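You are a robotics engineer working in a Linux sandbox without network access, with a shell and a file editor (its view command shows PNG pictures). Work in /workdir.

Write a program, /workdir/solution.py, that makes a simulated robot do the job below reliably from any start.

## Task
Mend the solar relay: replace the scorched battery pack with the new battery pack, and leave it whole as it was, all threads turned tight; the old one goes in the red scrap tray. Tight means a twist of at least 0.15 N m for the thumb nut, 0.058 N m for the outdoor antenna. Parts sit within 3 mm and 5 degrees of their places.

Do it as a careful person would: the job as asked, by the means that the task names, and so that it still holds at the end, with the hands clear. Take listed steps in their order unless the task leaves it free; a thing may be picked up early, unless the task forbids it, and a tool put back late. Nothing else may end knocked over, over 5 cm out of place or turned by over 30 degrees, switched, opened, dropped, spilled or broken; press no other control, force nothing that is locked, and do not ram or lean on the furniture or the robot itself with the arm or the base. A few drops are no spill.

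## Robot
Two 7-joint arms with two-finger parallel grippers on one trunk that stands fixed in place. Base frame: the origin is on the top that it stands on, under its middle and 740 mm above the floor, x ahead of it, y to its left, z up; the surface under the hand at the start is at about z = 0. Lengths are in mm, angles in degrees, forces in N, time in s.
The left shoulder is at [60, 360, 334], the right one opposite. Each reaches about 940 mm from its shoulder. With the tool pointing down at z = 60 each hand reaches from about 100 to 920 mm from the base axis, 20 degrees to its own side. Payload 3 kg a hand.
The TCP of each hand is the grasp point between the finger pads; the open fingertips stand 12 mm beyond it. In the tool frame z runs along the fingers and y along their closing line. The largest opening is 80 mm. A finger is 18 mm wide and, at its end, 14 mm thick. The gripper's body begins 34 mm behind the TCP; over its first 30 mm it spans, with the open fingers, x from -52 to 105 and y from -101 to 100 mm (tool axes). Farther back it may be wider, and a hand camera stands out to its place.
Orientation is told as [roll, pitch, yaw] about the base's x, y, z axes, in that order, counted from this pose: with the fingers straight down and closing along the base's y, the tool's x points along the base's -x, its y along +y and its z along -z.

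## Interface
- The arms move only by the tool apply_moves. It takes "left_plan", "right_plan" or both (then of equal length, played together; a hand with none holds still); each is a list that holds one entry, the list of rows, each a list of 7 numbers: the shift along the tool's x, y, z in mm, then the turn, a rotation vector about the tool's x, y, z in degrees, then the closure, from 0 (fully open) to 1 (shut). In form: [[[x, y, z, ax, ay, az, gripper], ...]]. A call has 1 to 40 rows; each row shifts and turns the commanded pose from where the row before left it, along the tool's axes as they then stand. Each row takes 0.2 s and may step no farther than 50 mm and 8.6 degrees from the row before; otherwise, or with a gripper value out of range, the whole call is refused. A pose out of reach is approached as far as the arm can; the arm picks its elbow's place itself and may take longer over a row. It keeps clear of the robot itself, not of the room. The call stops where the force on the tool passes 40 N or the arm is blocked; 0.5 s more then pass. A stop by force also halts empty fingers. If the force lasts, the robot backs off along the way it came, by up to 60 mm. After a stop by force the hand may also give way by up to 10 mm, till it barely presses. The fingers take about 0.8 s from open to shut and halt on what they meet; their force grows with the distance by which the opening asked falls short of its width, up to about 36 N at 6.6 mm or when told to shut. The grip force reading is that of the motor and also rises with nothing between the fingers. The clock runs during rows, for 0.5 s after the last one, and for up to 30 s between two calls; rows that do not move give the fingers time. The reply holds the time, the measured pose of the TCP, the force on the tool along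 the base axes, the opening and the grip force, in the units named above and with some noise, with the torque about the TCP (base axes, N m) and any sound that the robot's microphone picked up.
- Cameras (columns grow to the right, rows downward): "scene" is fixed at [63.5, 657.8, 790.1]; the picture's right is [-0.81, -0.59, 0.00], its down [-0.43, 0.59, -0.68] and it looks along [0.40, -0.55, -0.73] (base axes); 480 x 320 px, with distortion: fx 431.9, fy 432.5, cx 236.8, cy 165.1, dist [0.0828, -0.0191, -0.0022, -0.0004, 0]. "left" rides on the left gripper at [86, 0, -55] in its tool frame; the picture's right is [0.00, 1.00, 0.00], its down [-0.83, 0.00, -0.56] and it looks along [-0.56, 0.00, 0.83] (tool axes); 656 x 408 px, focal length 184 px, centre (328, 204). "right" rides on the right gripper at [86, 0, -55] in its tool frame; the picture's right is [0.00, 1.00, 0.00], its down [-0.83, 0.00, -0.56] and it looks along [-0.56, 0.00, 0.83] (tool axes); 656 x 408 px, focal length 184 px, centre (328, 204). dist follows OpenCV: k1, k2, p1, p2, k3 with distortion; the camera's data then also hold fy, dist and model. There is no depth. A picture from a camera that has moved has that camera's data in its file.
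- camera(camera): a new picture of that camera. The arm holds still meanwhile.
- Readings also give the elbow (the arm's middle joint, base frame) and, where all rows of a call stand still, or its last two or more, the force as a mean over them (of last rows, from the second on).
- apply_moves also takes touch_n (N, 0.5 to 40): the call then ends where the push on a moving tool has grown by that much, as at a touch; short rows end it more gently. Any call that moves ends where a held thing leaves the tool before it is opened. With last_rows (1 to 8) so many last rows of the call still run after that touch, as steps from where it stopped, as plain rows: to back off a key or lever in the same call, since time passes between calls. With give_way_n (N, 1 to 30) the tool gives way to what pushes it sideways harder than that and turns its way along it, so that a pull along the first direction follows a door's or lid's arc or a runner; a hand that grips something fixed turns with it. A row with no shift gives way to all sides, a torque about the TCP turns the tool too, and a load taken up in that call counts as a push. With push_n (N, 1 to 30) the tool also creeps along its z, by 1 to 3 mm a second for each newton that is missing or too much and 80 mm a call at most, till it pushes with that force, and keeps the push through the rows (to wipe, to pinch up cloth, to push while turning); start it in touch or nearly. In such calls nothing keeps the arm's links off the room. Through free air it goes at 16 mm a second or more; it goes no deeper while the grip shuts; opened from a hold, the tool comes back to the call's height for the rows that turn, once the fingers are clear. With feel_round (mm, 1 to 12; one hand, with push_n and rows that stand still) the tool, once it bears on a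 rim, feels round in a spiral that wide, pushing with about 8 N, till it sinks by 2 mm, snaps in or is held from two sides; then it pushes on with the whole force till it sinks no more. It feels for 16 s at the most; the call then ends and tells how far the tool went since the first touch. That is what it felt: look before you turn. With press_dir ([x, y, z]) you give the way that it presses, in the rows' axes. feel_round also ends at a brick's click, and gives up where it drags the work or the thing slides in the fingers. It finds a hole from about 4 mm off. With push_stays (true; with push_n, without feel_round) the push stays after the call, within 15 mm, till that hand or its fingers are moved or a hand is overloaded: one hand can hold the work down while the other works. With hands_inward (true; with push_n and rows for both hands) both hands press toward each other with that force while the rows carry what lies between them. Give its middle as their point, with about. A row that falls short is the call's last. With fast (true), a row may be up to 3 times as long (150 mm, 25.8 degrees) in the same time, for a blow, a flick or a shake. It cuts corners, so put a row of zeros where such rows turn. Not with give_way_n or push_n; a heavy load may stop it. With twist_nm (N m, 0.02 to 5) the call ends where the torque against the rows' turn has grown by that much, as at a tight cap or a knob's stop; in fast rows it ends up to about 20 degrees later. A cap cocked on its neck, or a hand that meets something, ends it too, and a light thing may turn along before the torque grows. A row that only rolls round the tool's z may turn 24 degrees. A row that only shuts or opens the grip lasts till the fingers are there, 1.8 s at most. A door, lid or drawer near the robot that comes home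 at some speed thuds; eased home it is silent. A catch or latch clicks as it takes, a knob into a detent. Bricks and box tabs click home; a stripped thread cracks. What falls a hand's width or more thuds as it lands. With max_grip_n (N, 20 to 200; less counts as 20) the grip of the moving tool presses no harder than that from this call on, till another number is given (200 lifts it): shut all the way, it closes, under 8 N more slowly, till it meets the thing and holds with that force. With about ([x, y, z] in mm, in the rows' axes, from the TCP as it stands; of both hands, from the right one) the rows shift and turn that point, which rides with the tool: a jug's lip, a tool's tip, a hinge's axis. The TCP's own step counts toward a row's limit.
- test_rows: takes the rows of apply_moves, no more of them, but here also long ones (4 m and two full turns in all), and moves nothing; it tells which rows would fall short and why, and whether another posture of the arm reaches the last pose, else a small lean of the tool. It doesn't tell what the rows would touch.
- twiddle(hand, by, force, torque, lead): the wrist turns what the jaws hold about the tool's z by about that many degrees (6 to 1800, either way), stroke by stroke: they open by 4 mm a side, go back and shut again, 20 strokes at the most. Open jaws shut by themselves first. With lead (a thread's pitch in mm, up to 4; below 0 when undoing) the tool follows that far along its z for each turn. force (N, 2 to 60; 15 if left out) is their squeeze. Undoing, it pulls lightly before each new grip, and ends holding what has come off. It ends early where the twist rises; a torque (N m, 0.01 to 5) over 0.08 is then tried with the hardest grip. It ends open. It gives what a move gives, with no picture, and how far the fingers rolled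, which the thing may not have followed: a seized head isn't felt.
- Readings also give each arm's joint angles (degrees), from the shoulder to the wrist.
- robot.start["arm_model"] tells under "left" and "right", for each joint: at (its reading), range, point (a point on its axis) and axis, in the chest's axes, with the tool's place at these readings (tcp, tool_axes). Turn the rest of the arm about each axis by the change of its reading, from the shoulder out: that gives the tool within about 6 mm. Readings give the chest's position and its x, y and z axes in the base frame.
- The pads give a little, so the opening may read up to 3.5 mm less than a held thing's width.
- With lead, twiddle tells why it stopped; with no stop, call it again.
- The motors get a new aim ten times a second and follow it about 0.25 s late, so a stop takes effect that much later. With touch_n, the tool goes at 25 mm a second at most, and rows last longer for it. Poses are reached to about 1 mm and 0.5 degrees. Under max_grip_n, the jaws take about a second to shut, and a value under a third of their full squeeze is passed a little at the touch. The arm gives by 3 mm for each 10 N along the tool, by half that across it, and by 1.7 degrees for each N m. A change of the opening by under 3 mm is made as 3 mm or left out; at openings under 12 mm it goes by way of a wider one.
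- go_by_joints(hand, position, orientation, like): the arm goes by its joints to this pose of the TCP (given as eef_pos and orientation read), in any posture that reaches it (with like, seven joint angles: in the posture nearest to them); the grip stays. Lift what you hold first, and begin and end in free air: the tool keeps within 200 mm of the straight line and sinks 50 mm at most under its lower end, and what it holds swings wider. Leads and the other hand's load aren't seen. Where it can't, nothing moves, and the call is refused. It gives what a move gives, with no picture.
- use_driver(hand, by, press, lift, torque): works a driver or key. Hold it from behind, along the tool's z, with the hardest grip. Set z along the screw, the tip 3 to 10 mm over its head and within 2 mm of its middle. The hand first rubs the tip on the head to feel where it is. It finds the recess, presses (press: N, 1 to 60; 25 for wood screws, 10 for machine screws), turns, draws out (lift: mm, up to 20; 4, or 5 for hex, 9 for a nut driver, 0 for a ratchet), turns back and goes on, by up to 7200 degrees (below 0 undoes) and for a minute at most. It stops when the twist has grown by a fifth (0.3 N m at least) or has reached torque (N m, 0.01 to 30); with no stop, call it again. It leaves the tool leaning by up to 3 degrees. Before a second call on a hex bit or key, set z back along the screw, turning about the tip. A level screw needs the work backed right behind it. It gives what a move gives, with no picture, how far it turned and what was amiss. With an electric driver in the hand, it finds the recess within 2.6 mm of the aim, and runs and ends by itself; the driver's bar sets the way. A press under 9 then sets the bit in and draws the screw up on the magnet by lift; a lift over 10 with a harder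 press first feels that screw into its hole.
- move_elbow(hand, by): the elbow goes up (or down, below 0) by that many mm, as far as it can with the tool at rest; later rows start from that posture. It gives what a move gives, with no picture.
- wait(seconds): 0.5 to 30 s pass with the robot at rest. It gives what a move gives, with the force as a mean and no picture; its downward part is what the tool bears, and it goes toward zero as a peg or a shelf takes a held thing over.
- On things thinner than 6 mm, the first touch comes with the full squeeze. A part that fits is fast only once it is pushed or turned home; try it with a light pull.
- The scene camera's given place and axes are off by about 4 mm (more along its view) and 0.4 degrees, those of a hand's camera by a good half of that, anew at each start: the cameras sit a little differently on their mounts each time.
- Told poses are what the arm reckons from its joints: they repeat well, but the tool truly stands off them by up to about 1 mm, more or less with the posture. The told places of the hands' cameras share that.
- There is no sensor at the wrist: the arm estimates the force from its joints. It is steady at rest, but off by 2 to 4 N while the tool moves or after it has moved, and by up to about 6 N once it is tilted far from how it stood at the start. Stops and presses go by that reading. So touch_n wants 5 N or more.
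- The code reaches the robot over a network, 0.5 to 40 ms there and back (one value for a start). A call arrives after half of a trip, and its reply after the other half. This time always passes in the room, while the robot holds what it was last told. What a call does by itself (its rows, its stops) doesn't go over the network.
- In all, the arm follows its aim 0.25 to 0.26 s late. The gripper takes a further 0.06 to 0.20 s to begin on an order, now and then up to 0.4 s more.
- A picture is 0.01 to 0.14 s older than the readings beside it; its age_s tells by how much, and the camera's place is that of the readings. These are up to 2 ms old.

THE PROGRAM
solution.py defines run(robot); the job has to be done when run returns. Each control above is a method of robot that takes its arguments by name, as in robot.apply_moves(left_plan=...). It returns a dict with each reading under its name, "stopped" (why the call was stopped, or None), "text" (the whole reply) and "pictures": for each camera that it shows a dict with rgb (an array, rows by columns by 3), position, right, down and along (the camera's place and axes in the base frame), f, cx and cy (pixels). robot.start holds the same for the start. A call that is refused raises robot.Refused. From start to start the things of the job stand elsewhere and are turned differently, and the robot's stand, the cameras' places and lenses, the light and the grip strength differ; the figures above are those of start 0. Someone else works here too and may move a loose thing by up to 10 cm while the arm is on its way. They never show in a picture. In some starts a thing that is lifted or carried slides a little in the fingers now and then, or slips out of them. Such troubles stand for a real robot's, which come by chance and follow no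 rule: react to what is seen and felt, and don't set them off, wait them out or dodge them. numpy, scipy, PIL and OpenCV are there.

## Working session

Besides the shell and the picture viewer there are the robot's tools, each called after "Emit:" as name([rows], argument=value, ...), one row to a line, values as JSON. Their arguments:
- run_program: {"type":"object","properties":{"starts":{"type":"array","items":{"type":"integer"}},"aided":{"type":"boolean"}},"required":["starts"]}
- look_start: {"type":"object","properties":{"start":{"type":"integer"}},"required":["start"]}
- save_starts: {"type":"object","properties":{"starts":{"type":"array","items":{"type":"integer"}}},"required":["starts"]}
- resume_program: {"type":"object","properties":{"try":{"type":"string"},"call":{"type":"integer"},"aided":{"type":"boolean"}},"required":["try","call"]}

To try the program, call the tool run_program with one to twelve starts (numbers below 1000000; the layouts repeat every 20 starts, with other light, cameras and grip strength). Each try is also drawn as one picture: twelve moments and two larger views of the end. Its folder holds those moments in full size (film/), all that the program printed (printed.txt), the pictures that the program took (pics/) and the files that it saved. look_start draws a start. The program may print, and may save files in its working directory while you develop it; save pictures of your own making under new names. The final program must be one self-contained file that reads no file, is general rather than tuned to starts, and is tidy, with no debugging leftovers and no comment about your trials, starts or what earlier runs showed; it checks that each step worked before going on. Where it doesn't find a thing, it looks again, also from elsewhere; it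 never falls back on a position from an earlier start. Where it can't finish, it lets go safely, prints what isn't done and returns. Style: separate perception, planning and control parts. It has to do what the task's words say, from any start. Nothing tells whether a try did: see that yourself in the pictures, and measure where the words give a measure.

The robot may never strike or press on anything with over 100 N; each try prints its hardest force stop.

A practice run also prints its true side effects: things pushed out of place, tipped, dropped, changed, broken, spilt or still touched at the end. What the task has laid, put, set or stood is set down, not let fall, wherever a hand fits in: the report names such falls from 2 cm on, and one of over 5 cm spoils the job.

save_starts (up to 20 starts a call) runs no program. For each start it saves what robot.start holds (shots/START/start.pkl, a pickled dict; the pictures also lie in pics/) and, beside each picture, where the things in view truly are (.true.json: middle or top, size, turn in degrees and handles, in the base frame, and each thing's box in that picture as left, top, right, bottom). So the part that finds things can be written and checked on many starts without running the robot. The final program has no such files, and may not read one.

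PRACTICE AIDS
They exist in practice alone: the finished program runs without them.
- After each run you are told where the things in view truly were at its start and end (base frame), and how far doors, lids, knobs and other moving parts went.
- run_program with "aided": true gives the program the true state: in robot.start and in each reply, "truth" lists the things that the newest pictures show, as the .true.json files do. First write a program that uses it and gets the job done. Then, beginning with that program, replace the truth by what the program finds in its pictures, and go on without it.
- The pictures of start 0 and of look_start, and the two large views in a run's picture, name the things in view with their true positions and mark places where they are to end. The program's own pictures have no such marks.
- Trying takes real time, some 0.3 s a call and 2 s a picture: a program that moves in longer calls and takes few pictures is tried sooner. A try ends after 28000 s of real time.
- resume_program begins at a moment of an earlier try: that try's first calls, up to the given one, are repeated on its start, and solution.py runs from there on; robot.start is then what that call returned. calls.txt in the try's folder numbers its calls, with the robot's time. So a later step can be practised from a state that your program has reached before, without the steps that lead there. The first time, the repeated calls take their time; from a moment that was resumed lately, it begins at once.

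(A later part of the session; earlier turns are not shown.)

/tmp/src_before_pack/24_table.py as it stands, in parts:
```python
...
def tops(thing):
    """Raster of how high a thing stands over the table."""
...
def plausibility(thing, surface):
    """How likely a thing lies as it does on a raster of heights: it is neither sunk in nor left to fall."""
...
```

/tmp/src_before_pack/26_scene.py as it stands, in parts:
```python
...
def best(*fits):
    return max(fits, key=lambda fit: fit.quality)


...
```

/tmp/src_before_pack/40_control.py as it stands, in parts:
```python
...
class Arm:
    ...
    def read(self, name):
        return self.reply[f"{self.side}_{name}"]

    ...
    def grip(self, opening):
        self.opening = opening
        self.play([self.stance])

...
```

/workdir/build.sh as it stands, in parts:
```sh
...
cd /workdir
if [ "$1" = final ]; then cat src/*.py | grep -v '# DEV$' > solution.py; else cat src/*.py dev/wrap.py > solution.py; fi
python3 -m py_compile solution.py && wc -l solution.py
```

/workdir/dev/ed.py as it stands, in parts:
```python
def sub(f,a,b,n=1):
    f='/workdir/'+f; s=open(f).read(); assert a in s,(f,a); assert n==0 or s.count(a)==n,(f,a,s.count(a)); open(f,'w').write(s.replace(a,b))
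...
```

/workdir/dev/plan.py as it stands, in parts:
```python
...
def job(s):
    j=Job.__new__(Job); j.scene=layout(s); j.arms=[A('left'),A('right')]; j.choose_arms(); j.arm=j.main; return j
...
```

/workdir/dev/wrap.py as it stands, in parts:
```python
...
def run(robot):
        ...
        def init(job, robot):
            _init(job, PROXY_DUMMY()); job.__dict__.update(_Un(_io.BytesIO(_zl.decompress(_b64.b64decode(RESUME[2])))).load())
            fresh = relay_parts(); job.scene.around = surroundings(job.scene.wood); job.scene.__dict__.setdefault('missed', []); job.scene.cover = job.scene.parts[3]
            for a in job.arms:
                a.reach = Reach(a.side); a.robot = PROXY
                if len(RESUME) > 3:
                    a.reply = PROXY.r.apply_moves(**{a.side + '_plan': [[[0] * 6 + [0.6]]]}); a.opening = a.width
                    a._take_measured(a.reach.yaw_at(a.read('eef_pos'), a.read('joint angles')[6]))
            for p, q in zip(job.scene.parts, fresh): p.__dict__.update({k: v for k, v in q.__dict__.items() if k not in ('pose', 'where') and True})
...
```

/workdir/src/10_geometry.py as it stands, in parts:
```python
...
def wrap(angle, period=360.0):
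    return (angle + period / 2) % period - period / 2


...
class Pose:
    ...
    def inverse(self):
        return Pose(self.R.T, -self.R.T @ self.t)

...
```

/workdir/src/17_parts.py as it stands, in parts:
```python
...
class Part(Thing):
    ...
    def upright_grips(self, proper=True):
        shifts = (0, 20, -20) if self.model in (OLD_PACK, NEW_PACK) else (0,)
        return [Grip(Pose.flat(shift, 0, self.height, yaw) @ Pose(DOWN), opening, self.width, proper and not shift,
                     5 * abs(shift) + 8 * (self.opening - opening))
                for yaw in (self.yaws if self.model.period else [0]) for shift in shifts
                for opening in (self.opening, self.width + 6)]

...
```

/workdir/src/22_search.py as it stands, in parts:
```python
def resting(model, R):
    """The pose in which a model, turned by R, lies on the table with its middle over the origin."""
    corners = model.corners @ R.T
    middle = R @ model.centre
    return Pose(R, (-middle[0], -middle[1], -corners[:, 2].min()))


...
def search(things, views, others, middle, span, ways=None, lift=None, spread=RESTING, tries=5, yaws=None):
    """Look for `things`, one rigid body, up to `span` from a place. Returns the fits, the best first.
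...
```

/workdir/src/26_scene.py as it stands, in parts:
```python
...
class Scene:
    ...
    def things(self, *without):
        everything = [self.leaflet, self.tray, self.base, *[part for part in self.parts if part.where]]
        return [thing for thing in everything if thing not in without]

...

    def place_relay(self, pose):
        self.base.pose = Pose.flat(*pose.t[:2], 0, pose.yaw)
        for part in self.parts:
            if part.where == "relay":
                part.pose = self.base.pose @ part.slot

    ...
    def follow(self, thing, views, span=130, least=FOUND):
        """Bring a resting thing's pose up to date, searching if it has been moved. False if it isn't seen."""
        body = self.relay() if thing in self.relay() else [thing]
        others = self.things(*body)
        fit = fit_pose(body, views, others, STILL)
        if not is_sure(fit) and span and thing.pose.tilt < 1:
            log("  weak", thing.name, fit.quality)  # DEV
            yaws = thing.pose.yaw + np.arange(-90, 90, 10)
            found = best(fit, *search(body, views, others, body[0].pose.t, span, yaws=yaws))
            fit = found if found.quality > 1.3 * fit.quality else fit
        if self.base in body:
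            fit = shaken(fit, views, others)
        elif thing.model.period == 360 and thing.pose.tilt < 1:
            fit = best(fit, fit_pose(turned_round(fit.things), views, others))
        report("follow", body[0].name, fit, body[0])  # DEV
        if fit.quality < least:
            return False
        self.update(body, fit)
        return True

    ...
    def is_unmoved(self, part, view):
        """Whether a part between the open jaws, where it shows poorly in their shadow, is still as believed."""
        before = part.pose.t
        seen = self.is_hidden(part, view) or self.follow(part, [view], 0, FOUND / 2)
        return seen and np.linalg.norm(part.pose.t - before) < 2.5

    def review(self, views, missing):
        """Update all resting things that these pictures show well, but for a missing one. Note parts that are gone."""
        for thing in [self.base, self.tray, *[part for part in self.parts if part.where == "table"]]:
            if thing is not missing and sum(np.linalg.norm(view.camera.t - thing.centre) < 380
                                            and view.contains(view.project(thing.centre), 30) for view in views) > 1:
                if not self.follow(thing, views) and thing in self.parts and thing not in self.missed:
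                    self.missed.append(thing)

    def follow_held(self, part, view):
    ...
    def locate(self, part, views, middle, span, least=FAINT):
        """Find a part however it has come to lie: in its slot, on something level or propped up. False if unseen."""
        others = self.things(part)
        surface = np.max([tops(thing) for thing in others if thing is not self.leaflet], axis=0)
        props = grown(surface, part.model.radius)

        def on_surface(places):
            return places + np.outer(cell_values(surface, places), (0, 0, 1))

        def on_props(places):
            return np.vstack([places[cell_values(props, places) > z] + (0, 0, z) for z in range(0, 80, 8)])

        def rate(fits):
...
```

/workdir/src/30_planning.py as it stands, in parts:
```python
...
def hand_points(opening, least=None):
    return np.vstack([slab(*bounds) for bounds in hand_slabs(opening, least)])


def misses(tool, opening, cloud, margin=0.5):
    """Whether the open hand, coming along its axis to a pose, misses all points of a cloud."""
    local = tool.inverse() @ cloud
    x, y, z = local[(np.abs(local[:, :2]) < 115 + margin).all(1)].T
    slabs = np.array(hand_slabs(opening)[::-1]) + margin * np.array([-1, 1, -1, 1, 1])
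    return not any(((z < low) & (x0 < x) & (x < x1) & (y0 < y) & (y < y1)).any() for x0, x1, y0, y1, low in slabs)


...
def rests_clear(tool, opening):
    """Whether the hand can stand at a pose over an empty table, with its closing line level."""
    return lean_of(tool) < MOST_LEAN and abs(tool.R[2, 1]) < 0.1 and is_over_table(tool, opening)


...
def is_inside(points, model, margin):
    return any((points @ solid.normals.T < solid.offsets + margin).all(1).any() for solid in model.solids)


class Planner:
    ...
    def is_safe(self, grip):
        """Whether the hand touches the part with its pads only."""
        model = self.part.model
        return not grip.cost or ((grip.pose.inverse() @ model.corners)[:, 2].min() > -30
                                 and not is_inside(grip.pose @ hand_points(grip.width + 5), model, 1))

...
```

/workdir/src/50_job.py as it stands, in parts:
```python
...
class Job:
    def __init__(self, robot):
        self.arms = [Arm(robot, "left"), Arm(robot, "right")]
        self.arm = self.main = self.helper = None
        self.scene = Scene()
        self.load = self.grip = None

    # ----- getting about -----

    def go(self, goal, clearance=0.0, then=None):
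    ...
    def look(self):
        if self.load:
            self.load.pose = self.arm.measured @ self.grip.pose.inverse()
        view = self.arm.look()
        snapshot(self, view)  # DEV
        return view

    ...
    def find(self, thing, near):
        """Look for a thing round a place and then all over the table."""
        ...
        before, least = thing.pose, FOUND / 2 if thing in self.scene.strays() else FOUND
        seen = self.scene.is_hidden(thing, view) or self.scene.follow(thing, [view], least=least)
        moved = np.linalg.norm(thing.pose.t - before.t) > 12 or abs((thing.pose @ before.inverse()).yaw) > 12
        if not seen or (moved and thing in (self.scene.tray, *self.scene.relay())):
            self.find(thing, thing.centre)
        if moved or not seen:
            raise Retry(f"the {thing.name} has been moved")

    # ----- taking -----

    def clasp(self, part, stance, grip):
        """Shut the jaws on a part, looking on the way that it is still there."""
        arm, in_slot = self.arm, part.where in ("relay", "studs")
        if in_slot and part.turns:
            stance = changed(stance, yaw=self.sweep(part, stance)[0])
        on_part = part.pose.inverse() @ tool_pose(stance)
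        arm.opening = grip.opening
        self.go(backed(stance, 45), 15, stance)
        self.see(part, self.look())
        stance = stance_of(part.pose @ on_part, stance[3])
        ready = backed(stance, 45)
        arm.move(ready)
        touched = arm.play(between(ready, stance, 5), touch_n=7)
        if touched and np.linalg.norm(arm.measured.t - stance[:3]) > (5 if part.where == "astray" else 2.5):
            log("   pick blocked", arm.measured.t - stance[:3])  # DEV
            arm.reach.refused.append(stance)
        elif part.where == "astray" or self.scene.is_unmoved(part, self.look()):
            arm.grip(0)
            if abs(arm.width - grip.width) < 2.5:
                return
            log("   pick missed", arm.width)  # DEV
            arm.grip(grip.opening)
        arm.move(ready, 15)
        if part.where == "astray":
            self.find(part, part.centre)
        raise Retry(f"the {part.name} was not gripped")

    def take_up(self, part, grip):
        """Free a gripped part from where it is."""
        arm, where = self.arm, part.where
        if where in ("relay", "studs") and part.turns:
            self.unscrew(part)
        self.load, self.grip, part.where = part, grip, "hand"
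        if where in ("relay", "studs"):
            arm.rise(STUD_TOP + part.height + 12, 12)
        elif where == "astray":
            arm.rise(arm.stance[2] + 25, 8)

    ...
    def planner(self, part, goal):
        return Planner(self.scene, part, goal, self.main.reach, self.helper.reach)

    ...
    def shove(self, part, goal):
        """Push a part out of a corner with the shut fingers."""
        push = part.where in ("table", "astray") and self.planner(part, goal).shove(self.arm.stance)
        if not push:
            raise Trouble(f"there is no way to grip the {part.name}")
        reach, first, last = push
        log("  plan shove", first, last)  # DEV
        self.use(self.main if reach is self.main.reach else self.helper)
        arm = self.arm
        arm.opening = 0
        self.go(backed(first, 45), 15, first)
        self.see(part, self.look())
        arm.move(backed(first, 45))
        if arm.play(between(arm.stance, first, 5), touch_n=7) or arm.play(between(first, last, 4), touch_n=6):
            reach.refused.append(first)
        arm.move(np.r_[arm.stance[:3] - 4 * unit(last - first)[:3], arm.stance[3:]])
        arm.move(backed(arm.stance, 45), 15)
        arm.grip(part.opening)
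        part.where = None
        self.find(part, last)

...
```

View /workdir/pics/m.png

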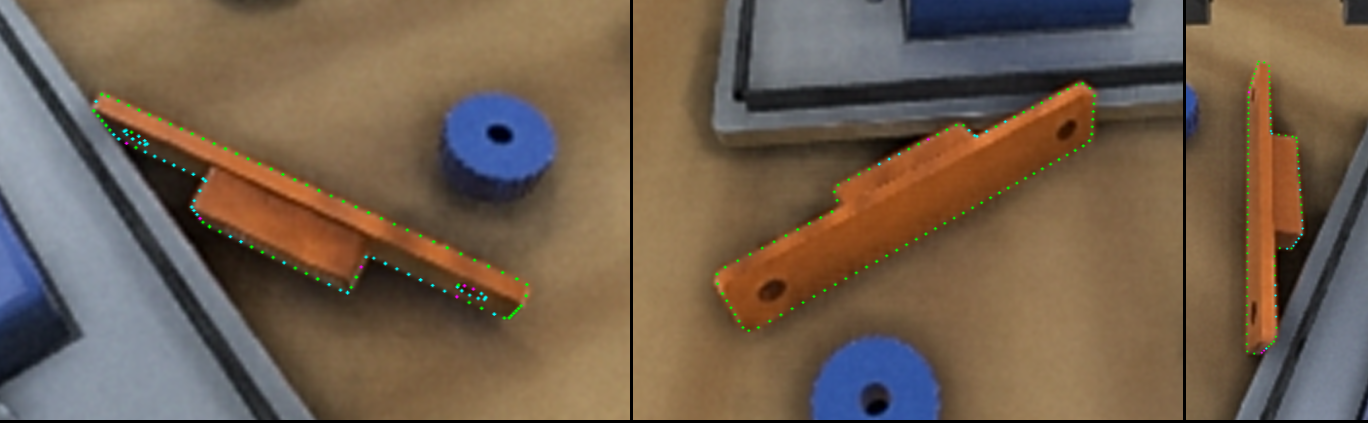

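```bash
cd /workdir; python3 - <<'E'
exec(open('/workdir/dev/ed.py').read())
sub('src/30_planning.py','''        """Whether the hand touches the part with its pads only."""
        model = self.part.model
        return not grip.cost or ((grip.pose.inverse() @ model.corners)[:, 2].min() > -30
''','''        """Whether the hand touches the part with its pads only, and not at all on its way in."""
        model = self.part.model
        return not grip.cost or (misses(grip.pose, grip.opening, model.skin, 0.8)
                                 and (grip.pose.inverse() @ model.corners)[:, 2].min() > -30
''')
sub('src/26_scene.py','''    def place_relay(self''','''    def surface(self, part):
        """Raster of the heights at which a part could rest."""
        return np.max([tops(thing) for thing in self.things(part, self.leaflet)], axis=0)

    def place_relay(self''')
sub('src/26_scene.py','''            found = best(fit, *search(body, views, others, body[0].pose.t, span, yaws=yaws))
''','''            fits = search(body, views, others, body[0].pose.t, span, yaws=yaws)
            for found in fits if thing in self.parts and self.base not in body else ():
                found.quality *= plausibility(found.things[0], self.surface(thing))
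            found = best(fit, *fits)
''')
sub('src/26_scene.py','''        others = self.things(part)
        surface = np.max([tops(thing) for thing in others if thing is not self.leaflet], axis=0)
''','''        others, surface = self.things(part), self.surface(part)
''')
sub('src/26_scene.py','''                if not self.follow(thing, views) and thing in self.parts and thing not in self.missed:
                    self.missed.append(thing)
''','''                before = thing.pose.t
                stayed = self.follow(thing, views) and np.linalg.norm(thing.pose.t - before) < 12
                if not stayed and thing in self.parts and thing not in self.missed:
                    self.missed.append(thing)
''')
sub('src/50_job.py','''        self.load = self.grip = None

''','''        self.load = self.grip = None
        self.doubts = set()

''')
sub('src/50_job.py','''        elif part.where == "astray" or self.scene.is_unmoved(part, self.look()):
''','''        elif part.where == "astray" or self.scene.is_unmoved(part, self.look()) or self.doubted_before("moved"):
''')
sub('src/50_job.py','''    # ----- taking -----
''','''    def doubted_before(self, doubt):
        """Whether a doubt has come up since the last part was taken up; each is worth one second look."""
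        known = doubt in self.doubts
        self.doubts.add(doubt)
        return known

    # ----- taking -----
''')
sub('src/50_job.py','''        self.load, self.grip, part.where = part, grip, "hand"
''','''        self.load, self.grip, part.where = part, grip, "hand"
        self.doubts.clear()
''')
sub('src/50_job.py','''        push = part.where in ("table", "astray") and self.planner(part, goal).shove(self.arm.stance)
        if not push:
''','''        is_loose = part.where in ("table", "astray")
        if is_loose and not self.doubted_before("cornered"):
            return self.find(part, part.centre)
        push = is_loose and self.planner(part, goal).shove(self.arm.stance)
        if not push:
''')
sub('src/50_job.py','''        """Push a part out of a corner with the shut fingers."""''','''        """Push a part out of a corner with the shut fingers, once a second look shows that it does lie there."""''')
sub('dev/wrap.py',"job.scene.cover = job.scene.parts[3]","job.scene.cover = job.scene.parts[3]; job.doubts = set()")
E
cat > /tmp/t6.py <<'E'
exec(open('/workdir/dev/plan.py').read().split("if __name__")[0])
j=job(0)
for p in j.scene.parts:
    pl=j.planner(p,'table'); m=p.model
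    old=lambda grip:((grip.pose.inverse() @ m.corners)[:, 2].min() > -30 and not is_inside(grip.pose @ hand_points(grip.width + 5), m, 1))
    out=[]
    for w in range(len(p.ways)):
        pose=resting(m,p.ways[w]); G_=[g for g in p.leaning_grips if rests_clear(pose@g.pose,g.opening)]
        out.append((sum(map(old,G_)),sum(map(pl.is_safe,G_)),len(pl.righting_grips(w)) if w else '-'))
    print(p.name,out,[pl.is_safe(g) for g in p.upright_grips()])
E
python3 /tmp/t6.py
```

```text
antenna [(np.int64(1594), np.int64(1594), '-'), (np.int64(788), np.int64(788), 3)] [True, True]
thumb nut [(956, 956, '-'), (1614, 1586, 3), (1268, 1244, 15), (432, 430, 3)] [True, True]
thumb nut [(956, 956, '-'), (1614, 1586, 3), (1268, 1244, 15), (432, 430, 3)] [True, True]
cover [(np.int64(3464), np.int64(3464), '-'), (np.int64(754), np.int64(754), 14), (np.int64(754), np.int64(754), 14)] [True, True, True, True]
board [(np.int64(656), np.int64(656), '-'), (np.int64(1924), np.int64(1848), 0)] [True, True, True, True]
sleeve [(642, 642, '-'), (528, 528, 4)] [True, True]
sleeve [(642, 642, '-'), (528, 528, 4)] [True, True]
clamp [(np.int64(824), np.int64(804), '-'), (184, 52, 3), (184, 52, 3), (np.int64(2322), np.int64(2267), 0)] [True, True, True, True]
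old pack [(np.int64(4680), np.int64(4680), '-'), (np.int64(5988), np.int64(5988), 9), (np.int64(5988), np.int64(5988), 9), (np.int64(6422), np.int64(6422), 34), (np.int64(6422), np.int64(6422), 34), (np.int64(4868), np.int64(4868), 34)] [True, True, True, True, True, True, True, True, True, True, True, True]
new pack [(np.int64(4680), np.int64(4680), '-'), (np.int64(6020), np.int64(6020), 10), (np.int64(6020), np.int64(6020), 10), (np.int64(6322), np.int64(6322), 34), (np.int64(6322), np.int64(6322), 34), (np.int64(4868), np.int64(4868), 34)] [True, True, True, True, True, True, True, True, True, True, True, True]
```

```bash
cd /workdir; ls; wc -l src/*; cat build.sh; cat src/50_job.py
```

```text
__pycache__
build.sh
dev
pics
runs
shots
solution.py
src
start0
    37 src/00_head.py
   159 src/10_geometry.py
    40 src/15_models.py
   104 src/17_parts.py
   268 src/20_vision.py
   167 src/22_search.py
    79 src/24_table.py
   259 src/26_scene.py
   497 src/30_planning.py
   186 src/40_control.py
   560 src/50_job.py
  2356 total
#!/bin/sh
# ./build.sh dev | final
cd /workdir
if [ "$1" = final ]; then cat src/*.py | grep -v '# DEV$' > solution.py; else cat src/*.py dev/wrap.py > solution.py; fi
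python3 -m py_compile solution.py && wc -l solution.py
# =============================================================================
# Job
# =============================================================================

LOOKOUTS = [[(400, -120, 340, -55), (400, 0, 340, 0), (400, 150, 340, 80), (330, 0, 340, 190)],
            [(460, 200, 330, 140), (300, 180, 330, 30), (330, -60, 330, -40), (480, -200, 330, 110)]]
SEARCH_PLACES = [(380, 0), (330, 280), (330, -280), (560, 250), (560, -250)]
SAG = 9  # by how much a carried part may slide down in the fingers unseen
PROBES = [(0, 0), (0, 0), (-1.2, 0), (1.2, 0), (0, 1), (0, -1), (-2.5, 0), (2.5, 0)]


class Job:
    def __init__(self, robot):
        self.arms = [Arm(robot, "left"), Arm(robot, "right")]
        self.arm = self.main = self.helper = None
        self.scene = Scene()
        self.load = self.grip = None
        self.doubts = set()

    # ----- getting about -----

    def go(self, goal, clearance=0.0, then=None):
        """Travel to a stance, or as far above it as the things below demand, if the arm can go on to `then`."""
        if self.arm.swivel > 90 and not self.load:
            self.straighten()
        if not self.try_ways(goal, clearance, then):
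            log("   way refused")  # DEV
            self.straighten()
            if not self.try_ways(goal, clearance, then):
                self.arm.reach.refused.append(goal if then is None else then)
                raise Retry("the arm finds no way")

    def try_ways(self, goal, clearance=0.0, then=None):
        arm, heights = self.arm, self.scene.heights(self.load)
        points = hand_points(round(max(arm.width, arm.opening)), 0)
        floor = max(130, min(arm.stance[2], goal[2]))
        if self.load:
            points = np.vstack([points, self.grip.pose.inverse() @ self.load.model.corners,
                                self.grip.pose.inverse() @ footprint(self.load.model)])
            floor = 28 - (points @ tool_pose(goal).R[2]).min()
            heights = heights + np.float32(SAG) * (heights > 0)
        goal = changed(goal, z=goal[2] + max(0, clearance - slack(heights, goal, points)))
        arm.raise_elbow()
        for way in routes(arm.reach, arm.stance, goal, heights, points, floor):
            if arm.can_follow(way + ([] if then is None else between(goal, then, 25))):
                arm.travel(way)
                return True
        return False

    def straighten(self):
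        """Bring the arm into its usual posture, in the middle of its reach."""
        arm = self.arm
        place = arm.reach.place_at(500, np.clip(arm.reach.bearing(arm.stance), *sorted(arm.reach.open_side)))
        if not self.try_ways(upright(*place, 200, arm.reach.yaw_at(place, -45)), 70):
            arm.play(between(arm.stance, changed(arm.stance, z=max(250, arm.stance[2])), 20))
        if arm.swivel > 45 and arm.stance[2] > 100:
            arm.unswivel()

    def use(self, arm):
        """Let this arm work and the other rest."""
        if arm is not self.arm:
            self.go(self.arm.reach.rest)
            self.arm.raise_elbow()
            self.arm = arm
        if not arm.mount.known:
            self.calibrate()

    # ----- looking -----

    def look(self):
        if self.load:
            self.load.pose = self.arm.measured @ self.grip.pose.inverse()
        view = self.arm.look()
        snapshot(self, view)  # DEV
        return view

    def look_round(self, place, heights, wrists=(-165, -45, 75)):
        """Pictures of a place from several sides, as far as the arm can take them."""
        reach, views = self.arm.reach, []
        place = reach.nearest(place)
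        wrists = sorted(wrists, reverse=bool(reach.wrist(self.arm.stance) > -45))
        for wrist, z in zip(wrists, itertools.cycle(heights)):
            with contextlib.suppress(Retry):
                self.go(upright(*place, z, reach.yaw_at(place, wrist)), 25)
                views.append(self.look())
        return views or [self.look()]

    def survey(self):
        left, self.arm = self.arms
        for arm in self.arms:
            arm.rise(360, 40)
        left.move(left.reach.rest)
        views = []
        for lookouts in LOOKOUTS:
            for lookout in lookouts:
                self.arm.move(upright(*lookout))
                views.append(self.look())
            if self.scene.survey(views):
                return
        raise Trouble("relay, new pack, tray and leaflet were not all found")

    def calibrate(self):
        """Look at the relay from all sides to learn how the camera sits."""
        for _ in range(3):
            views = self.look_round(self.scene.base.centre, (300, 205), (-180, -90, 0, 90))
            if self.scene.calibrate(views):
                return
            self.arm.mount.error = Pose()
            self.scene.follow(self.scene.base, views, 200)
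        raise Trouble("the relay does not look as it should")

    def find(self, thing, near):
        """Look for a thing round a place and then all over the table."""
        scene, is_loose = self.scene, thing in self.scene.parts and thing.where != "relay"
        for least, place in itertools.product((FOUND, FAINT), [near, *SEARCH_PLACES]):
            views = self.look_round(place, (210,))
            scene.review(views, thing)
            if self.spot(thing, views, place, least) if is_loose else scene.follow(thing, views, 260):
                return
        raise Trouble(f"the {thing.name} is not to be found")

    def spot(self, part, views, place, least):
        """Find a loose part in pictures of a place. A close look has to bear out what is found."""
        scene, believed = self.scene, (part.where, part.pose)
        if scene.locate(part, views, place, 260):
            if scene.locate(part, self.look_round(part.centre, (part.centre[2] + 90,)), part.centre, 40, least):
                return True
        part.where, part.pose = believed
        return False

    def see(self, thing, view):
        """Update a thing from a picture; if it has gone from its place, find it and plan anew.

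        A close picture shows too little of a large thing to tell where it has gone.
        """
        before, least = thing.pose, FOUND / 2 if thing in self.scene.strays() else FOUND
        seen = self.scene.is_hidden(thing, view) or self.scene.follow(thing, [view], least=least)
        moved = np.linalg.norm(thing.pose.t - before.t) > 12 or abs((thing.pose @ before.inverse()).yaw) > 12
        if not seen or (moved and thing in (self.scene.tray, *self.scene.relay())):
            self.find(thing, thing.centre)
        if moved or not seen:
            raise Retry(f"the {thing.name} has been moved")

    def doubted_before(self, doubt):
        """Whether a doubt has come up since the last part was taken up; each is worth one second look."""
        known = doubt in self.doubts
        self.doubts.add(doubt)
        return known

    # ----- taking -----

    def clasp(self, part, stance, grip):
        """Shut the jaws on a part, looking on the way that it is still there."""
        arm, in_slot = self.arm, part.where in ("relay", "studs")
        if in_slot and part.turns:
            stance = changed(stance, yaw=self.sweep(part, stance)[0])
        on_part = part.pose.inverse() @ tool_pose(stance)
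        arm.opening = grip.opening
        self.go(backed(stance, 45), 15, stance)
        self.see(part, self.look())
        stance = stance_of(part.pose @ on_part, stance[3])
        ready = backed(stance, 45)
        arm.move(ready)
        touched = arm.play(between(ready, stance, 5), touch_n=7)
        if touched and np.linalg.norm(arm.measured.t - stance[:3]) > (5 if part.where == "astray" else 2.5):
            log("   pick blocked", arm.measured.t - stance[:3])  # DEV
            arm.reach.refused.append(stance)
        elif part.where == "astray" or self.scene.is_unmoved(part, self.look()) or self.doubted_before("moved"):
            arm.grip(0)
            if abs(arm.width - grip.width) < 2.5:
                return
            log("   pick missed", arm.width)  # DEV
            arm.grip(grip.opening)
        arm.move(ready, 15)
        if part.where == "astray":
            self.find(part, part.centre)
        raise Retry(f"the {part.name} was not gripped")

    def take_up(self, part, grip):
        """Free a gripped part from where it is."""
        arm, where = self.arm, part.where
        if where in ("relay", "studs") and part.turns:
            self.unscrew(part)
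        self.load, self.grip, part.where = part, grip, "hand"
        self.doubts.clear()
        if where in ("relay", "studs"):
            arm.rise(STUD_TOP + part.height + 12, 12)
        elif where == "astray":
            arm.rise(arm.stance[2] + 25, 8)

    def sweep(self, part, stance):
        """The widest span of yaws through which the hand can turn at a stance."""
        reach, planner = self.arm.reach, self.planner(part, "table")
        spans = [[]]
        for yaw in sorted(reach.yaw_at(stance, np.linspace(reach.WRIST[0] + 3, reach.WRIST[1] - 3, 30))):
            if planner.stance(reach, tool_pose(changed(stance, yaw=yaw)), planner.round_relay, part.opening) is None:
                spans.append([])
            else:
                spans[-1].append(yaw)
        span = max(spans, key=len)
        if len(span) < 5:
            raise Trouble(f"there is no room to turn the {part.name}")
        return span[0], span[-1]

    def unscrew(self, part):
        """Turn the gripped part off its thread, and see that the relay stays behind when it is raised."""
        arm, scene, where = self.arm, self.scene, part.where
        sweep = self.sweep(part, arm.stance)
        if where == "relay":
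            arm.roll(-25, PITCH, 5)
            if scene.follow_thread(part, self.look()) > 15:
                raise Trouble(f"the relay turns along with the {part.name}")
            angles = [370 * part.turns + 130, 360, 360]
        else:
            angles = [0] + [360] * (part.turns + 2)
        for angle in angles:
            arm.wind(-angle, sweep, part.opening)
            low = arm.stance
            arm.rise(low[2] + 6, 2)
            part.where = None
            flat = scene.relay_is_flat(self.look())
            part.where = where
            if flat:
                return
            arm.move(low, 2)
            scene.follow_thread(part, self.look())
        raise Trouble(f"the {part.name} does not come off")

    # ----- putting -----

    def aim(self, part, host, place, yaw):
        """Look how the part is held and where its host is; returns the stance for the part's place on the host."""
        view = self.look()
        if abs(self.arm.width - self.grip.width) > 4:
            raise Lost(f"the {part.name} is no longer between the jaws")
        self.scene.follow_held(part, view)
        grip = self.grip
        self.grip = Grip(part.pose.inverse() @ view.hand.pose, grip.opening, grip.width, grip.proper)
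        log("   in hand", self.grip.pose.inverse().t, stance_of(self.grip.pose, 0)[3:])  # DEV
        if host:
            self.see(host, view)
        return stance_of((host.pose @ place if host else place) @ self.grip.pose, yaw)

    def let_go(self, part, pose, where):
        part.pose, part.where, self.load = pose, where, None
        self.arm.grip(min(80, self.grip.width + 8))

    def lay(self, part, where, stance, target):
        """Set the held part down on the table or in the tray."""
        arm, scene = self.arm, self.scene
        host = scene.tray if where == "tray" else None
        place = host.pose.inverse() @ target if host else target
        self.go(stance, 120 if host else 25, stance)
        top = arm.stance[2]
        for _ in range(2):
            stance = self.aim(part, host, place, stance[3])
            arm.move(changed(stance, z=top))
            touched = arm.feel_down([(stance[2] + 6, 5), (stance[2] - 10, 1.5)], 5)
            log("   touch", touched, arm.measured.t[2] - stance[2])  # DEV
            if touched and arm.measured.t[2] < stance[2] + 4.5:
                break
            arm.rise(top)
        else:
            arm.reach.refused.append(stance)
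            scene.review(self.look_round(target.t, (210,)), part)
            raise Retry(f"the {part.name} does not come down where it should")
        pose = settled(part, tool_pose(stance) @ self.grip.pose.inverse(), TRAY_FLOOR if host else 0)
        self.let_go(part, pose, where if host or pose.tilt < 1 else "astray")
        arm.move(backed(arm.stance, 45), 20)
        self.see(part, self.look())
        scene.settle(part, part.pose)

    def fit(self, part, stance, target):
        """Put the held part into its slot in the relay."""
        arm, scene = self.arm, self.scene
        place = scene.base.pose.inverse() @ target
        over = STUD_TOP + 12 - part.slot.t[2]
        self.go(changed(stance, z=stance[2] + over), 0, stance)
        arm.heard = ""
        for aside in PROBES:
            stance = self.aim(part, scene.base, place, stance[3])
            stance[:2] += tool_pose(stance).R[:2, :2] @ aside
            arm.move(changed(stance, z=stance[2] + over - 6))
            seat = stance[2] + part.turns * PITCH
            entry = stance[2] + (10 if part.model is COVER else over - 12)
            legs = [(entry + 4, 5), (max(entry - 4, seat + 5), 2), (seat + 5, 5), (seat - 6, 1.5)]
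            touched = arm.feel_down(legs, 10 if part is scene.new_pack else 5 if part.turns else 6)
            log("   touch", touched, arm.measured.t[2] - seat, arm.measured.t - stance[:3])  # DEV
            if touched and arm.measured.t[2] < seat + 2.2:
                break
            arm.rise(stance[2] + over, 8)
        else:
            self.grip.proper = False
            scene.review(self.look_round(scene.base.centre, (250,)), part)
            raise Retry(f"the {part.name} does not go into its slot")
        if part is scene.new_pack and not self.snap_in():
            arm.rise(stance[2] + over, 8)
            raise Retry(f"the {part.name} does not snap in")
        if part.turns:
            self.screw_on(part)
        self.let_go(part, scene.base.pose @ part.slot, "relay")
        arm.rise(max(STUD_TOP, part.pose.t[2] + part.model.height) + 25, 12)
        self.check_seat(part)

    def snap_in(self):
        """Press the held pack down. True if it is heard to snap home."""
        arm = self.arm
        for force in (22, 9):
            if "snap" not in arm.heard:
                arm.feel_down([(arm.stance[2] - 14, 1)], force)
        log("   snap", arm.heard)  # DEV
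        arm.move(changed(arm.stance, z=arm.measured.t[2]), 2)
        return "snap" in arm.heard

    def check_seat(self, part):
        scene = self.scene
        for views in (lambda: [self.look()], lambda: self.look_round(part.centre, (part.centre[2] + 110,))):
            views = views()
            if scene.follow(scene.base, views) and scene.is_seated(part, views):
                return
        log("NOT SEATED", part.name)  # DEV
        part.where = None
        self.find(part, part.centre)
        raise Retry(f"the {part.name} is not seated")

    def centre_on(self, part, turns_left):
        """With open jaws, look where the relay has drifted and get over the part again. Returns the drift in yaw."""
        arm, base = self.arm, self.scene.base
        place = part.slot.shifted(z=turns_left * PITCH)
        arm.grip(part.opening)
        part.pose = base.pose @ place
        drift = self.scene.follow_thread(part, self.look())
        arm.move(upright(*base.pose @ place @ (0, 0, part.height), arm.stance[3]), 3)
        return drift

    def screw_on(self, part):
        """Run the part down its thread by long strokes, and tighten it by feel."""
        arm, scene = self.arm, self.scene
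        arm.turn_about((scene.base.pose @ part.slot).t, 80)
        self.let_go(part, scene.base.pose @ part.slot, None)
        left = 360 * (part.turns - 0.6) - 80
        while self.centre_on(part, 0.6 + left / 360) < 8 and left > 1:
            left = arm.wind(left, self.sweep(part, arm.stance), part.opening, twist_nm=0.24)
        self.tighten(part)

    def tighten(self, part):
        """Turn the part till the twist rises, then a little at a time, till the twist that it takes is proved.

        That takes one reading well over the mark or two just over it; a reading falls short where the pads slip.
        """
        arm, twists = self.arm, [0]
        for _ in range(8):
            arm.roll(arm.stance[3] - np.mean(self.sweep(part, arm.stance)))
            if twists[-1] > 0.3 * part.torque or arm.twiddle(700, part.torque + 0.03):
                twists.append(arm.try_twist(11, part.opening))
                log("   twist", part.name, arm.reply["clock"], len(twists) - 1, twists[-1])  # DEV
                if max(twists) > part.torque + 0.05 or sorted(twists)[-2] > part.torque:
                    return
            self.centre_on(part, 0)
        raise Trouble(f"the {part.name} could not be proved tight")

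    # ----- the repair -----

    def planner(self, part, goal):
        return Planner(self.scene, part, goal, self.main.reach, self.helper.reach)

    def choose_arms(self):
        def drawback(arm):
            reach, scene = arm.reach, self.scene
            relay, *others = [reach.distance(thing.centre) for thing in (scene.base, scene.new_pack, scene.tray)]
            return (max(0, 400 - relay, relay - 680) / 10 + abs(relay - 520) / 500
                    + sum(not reach.NEAR + 15 < distance < reach.FAR - 15 for distance in others))

        self.main, self.helper = sorted(self.arms, key=drawback)

    def make_room(self, part, goal):
        """Move a laid part that keeps the hand from gripping this one."""
        near = [other for other in self.scene.parts if other is not part and other.where in ("table", "astray")
                and np.linalg.norm(other.centre - part.centre) < 170 + other.model.radius]
        near.sort(key=lambda other: np.linalg.norm(other.centre - part.centre) - other.model.radius)
        for count in range(1, len(near) + 1):
            with self.scene.without(near[:count]):
                helps = self.planner(part, goal).pick(self.arm.stance)
            for other in near[:count][::-1] if helps else ():
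                if self.planner(other, "table").pick(self.arm.stance):
                    return self.bring(other, "table", 6)
        self.shove(part, goal)

    def shove(self, part, goal):
        """Push a part out of a corner with the shut fingers, once a second look shows that it does lie there."""
        is_loose = part.where in ("table", "astray")
        if is_loose and not self.doubted_before("cornered"):
            return self.find(part, part.centre)
        push = is_loose and self.planner(part, goal).shove(self.arm.stance)
        if not push:
            raise Trouble(f"there is no way to grip the {part.name}")
        reach, first, last = push
        log("  plan shove", first, last)  # DEV
        self.use(self.main if reach is self.main.reach else self.helper)
        arm = self.arm
        arm.opening = 0
        self.go(backed(first, 45), 15, first)
        self.see(part, self.look())
        arm.move(backed(first, 45))
        if arm.play(between(arm.stance, first, 5), touch_n=7) or arm.play(between(first, last, 4), touch_n=6):
            reach.refused.append(first)
        arm.move(np.r_[arm.stance[:3] - 4 * unit(last - first)[:3], arm.stance[3:]])
        arm.move(backed(arm.stance, 45), 15)
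        arm.grip(part.opening)
        part.where = None
        self.find(part, last)

    def tidy(self, part, goal):
        """Look for parts that have gone from their places. Before fitting, take away what has fallen on the relay."""
        scene = self.scene
        while scene.missed:
            other = scene.missed.pop()
            self.spot(other, self.look_round(other.centre, (210,)), other.centre, FOUND)
        for other in scene.strays() if goal == "relay" else ():
            if other is not part and other.where == "astray" and scene.lies_on_relay(other):
                self.bring(other, "table", 12)

    def advance(self, part, goal):
        """Take the part up or put it down. True once it has been put at its goal."""
        if not self.load:
            self.tidy(part, goal)
            choice = self.planner(part, goal).pick(self.arm.stance)
            if choice is None:
                self.make_room(part, goal)
                return False
            reach, stance, grip = choice
            log("  plan pick", part.where, reach is self.main.reach, stance, grip.cost, grip.width)  # DEV
            self.use(self.main if reach is self.main.reach else self.helper)
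            self.clasp(part, stance, grip)
            self.take_up(part, grip)
            return False
        reach = self.arm.reach
        wrist = -45 + 60 * reach.sign if goal == "relay" and part.turns else reach.wrist(self.arm.stance)
        choice = self.planner(part, goal).put(reach, self.grip, wrist)
        if choice is None:
            raise Trouble(f"there is no place for the {part.name}")
        where, stance, target = choice
        log("  plan put", where, stance, target.tilt)  # DEV
        if where == "relay":
            self.fit(part, stance, target)
        else:
            self.lay(part, where, stance, target)
        return part.where == goal

    def bring(self, part, goal, moves=24):
        """Get a part to the relay, the tray or a free spot on the table."""
        for arm in self.arms:
            arm.reach.refused = []
        mishap, setback = None, "it took too many moves"
        for _ in range(moves):
            try:
                if mishap:
                    self.recover(part, mishap)
                    mishap = None
                if part.where == goal == "tray" or self.advance(part, goal):
                    return
            except Retry as exception:
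                log("RETRY", exception)  # DEV
                setback = exception
            except (Lost, Blocked) as exception:
                log(type(exception).__name__.upper(), part.name, exception)  # DEV
                mishap = setback = exception
        raise Trouble(f"the {part.name} could not be brought to the {goal} ({setback})")

    def recover(self, part, mishap):
        """After a part has slipped out or the arm has run into something, see how things lie."""
        arm, near = self.arm, self.arm.stance[:3]
        if isinstance(mishap, Lost):
            if self.load:
                part.pose = arm.measured @ self.grip.pose.inverse()
            self.load = part.where = None
            arm.grip(part.opening)
        with contextlib.suppress(Blocked):
            arm.rise(min(near[2] + 60, 260))
        if part.where is None:
            self.find(part, near)
        else:
            self.scene.review(self.look_round(near, (210,)), self.load)

    def put_back(self, home):
        """If the closed relay has turned or crept far under the twists, slide it back by the cover's handle."""
        arm, scene, cover = self.arm, self.scene, self.scene.cover
        drift = home.inverse() @ scene.base.pose
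        choice = (abs(drift.yaw) > 20 or np.linalg.norm(drift.t) > 35) and self.planner(cover, "table").slide(home)
        log("  drift", drift.t, drift.yaw, choice and choice[0])  # DEV
        if choice:
            stance, grip = choice
            with contextlib.suppress(Retry, Blocked, Lost):
                self.clasp(cover, stance, grip)
                goal = stance_of(home @ cover.slot @ grip.pose, stance[3])
                arm.play(between(arm.stance, goal, 2), touch_n=12)
                scene.place_relay(arm.measured @ grip.pose.inverse() @ cover.slot.inverse())
            arm.grip(grip.opening)
            arm.rise(STUD_TOP + 35, 12)
            if not scene.follow(scene.base, [self.look()]):
                self.find(scene.base, home.t)

    def mend(self):
        scene = self.scene
        self.survey()
        self.choose_arms()
        self.use(self.main)
        home, in_the_way = scene.base.pose, scene.parts[:-2]
        for part in in_the_way:
            self.bring(part, "table")
        self.bring(scene.old_pack, "tray")
        for part in [scene.new_pack, *reversed(in_the_way)]:
            if part.model is ANTENNA:
                self.put_back(home)
            self.bring(part, "relay")
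        self.inspect()

    def inspect(self):
        """Look the closed relay over."""
        scene = self.scene
        views = self.look_round(scene.base.centre, (230,))
        if not scene.follow(scene.base, views):
            raise Trouble("the relay does not look as it should")
        for part in scene.parts:
            if (part.turns or part.model is COVER) and not scene.is_seated(part, views):
                raise Trouble(f"the {part.name} is not in its place")

    def withdraw(self):
        """Set down whatever is held, let go and take the hand away."""
        with contextlib.suppress(Trouble):
            if self.load:
                self.bring(self.load, "table", 4)
        with contextlib.suppress(Trouble):
            if self.load:
                self.arm.feel_down([(13, 4)], 6)
        with contextlib.suppress(Trouble):
            if not self.arm.opening:
                self.load = None
                self.arm.grip(min(80, self.arm.width + 8))
                self.arm.move(backed(self.arm.stance, 30), 15)
            if self.scene.leaflet:
                self.go(self.arm.reach.rest)

    def undone(self):
        """What is not where it should end."""
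        return [f"the {part.name} is not {'in the tray' if goal == 'tray' else 'known to be fitted'}"
                for part in self.scene.parts
                for goal in ["tray" if part is self.scene.old_pack else "relay"] if part.where != goal]


def run(robot):
    job = Job(robot)
    try:
        job.mend()
        print("The relay is mended.")
    except (Trouble, robot.Refused) as trouble:
        print("Not done:", "; ".join([str(trouble), *job.undone()]))
        log("TROUBLE", str(trouble))  # DEV
    with contextlib.suppress(robot.Refused):
        job.withdraw()
```

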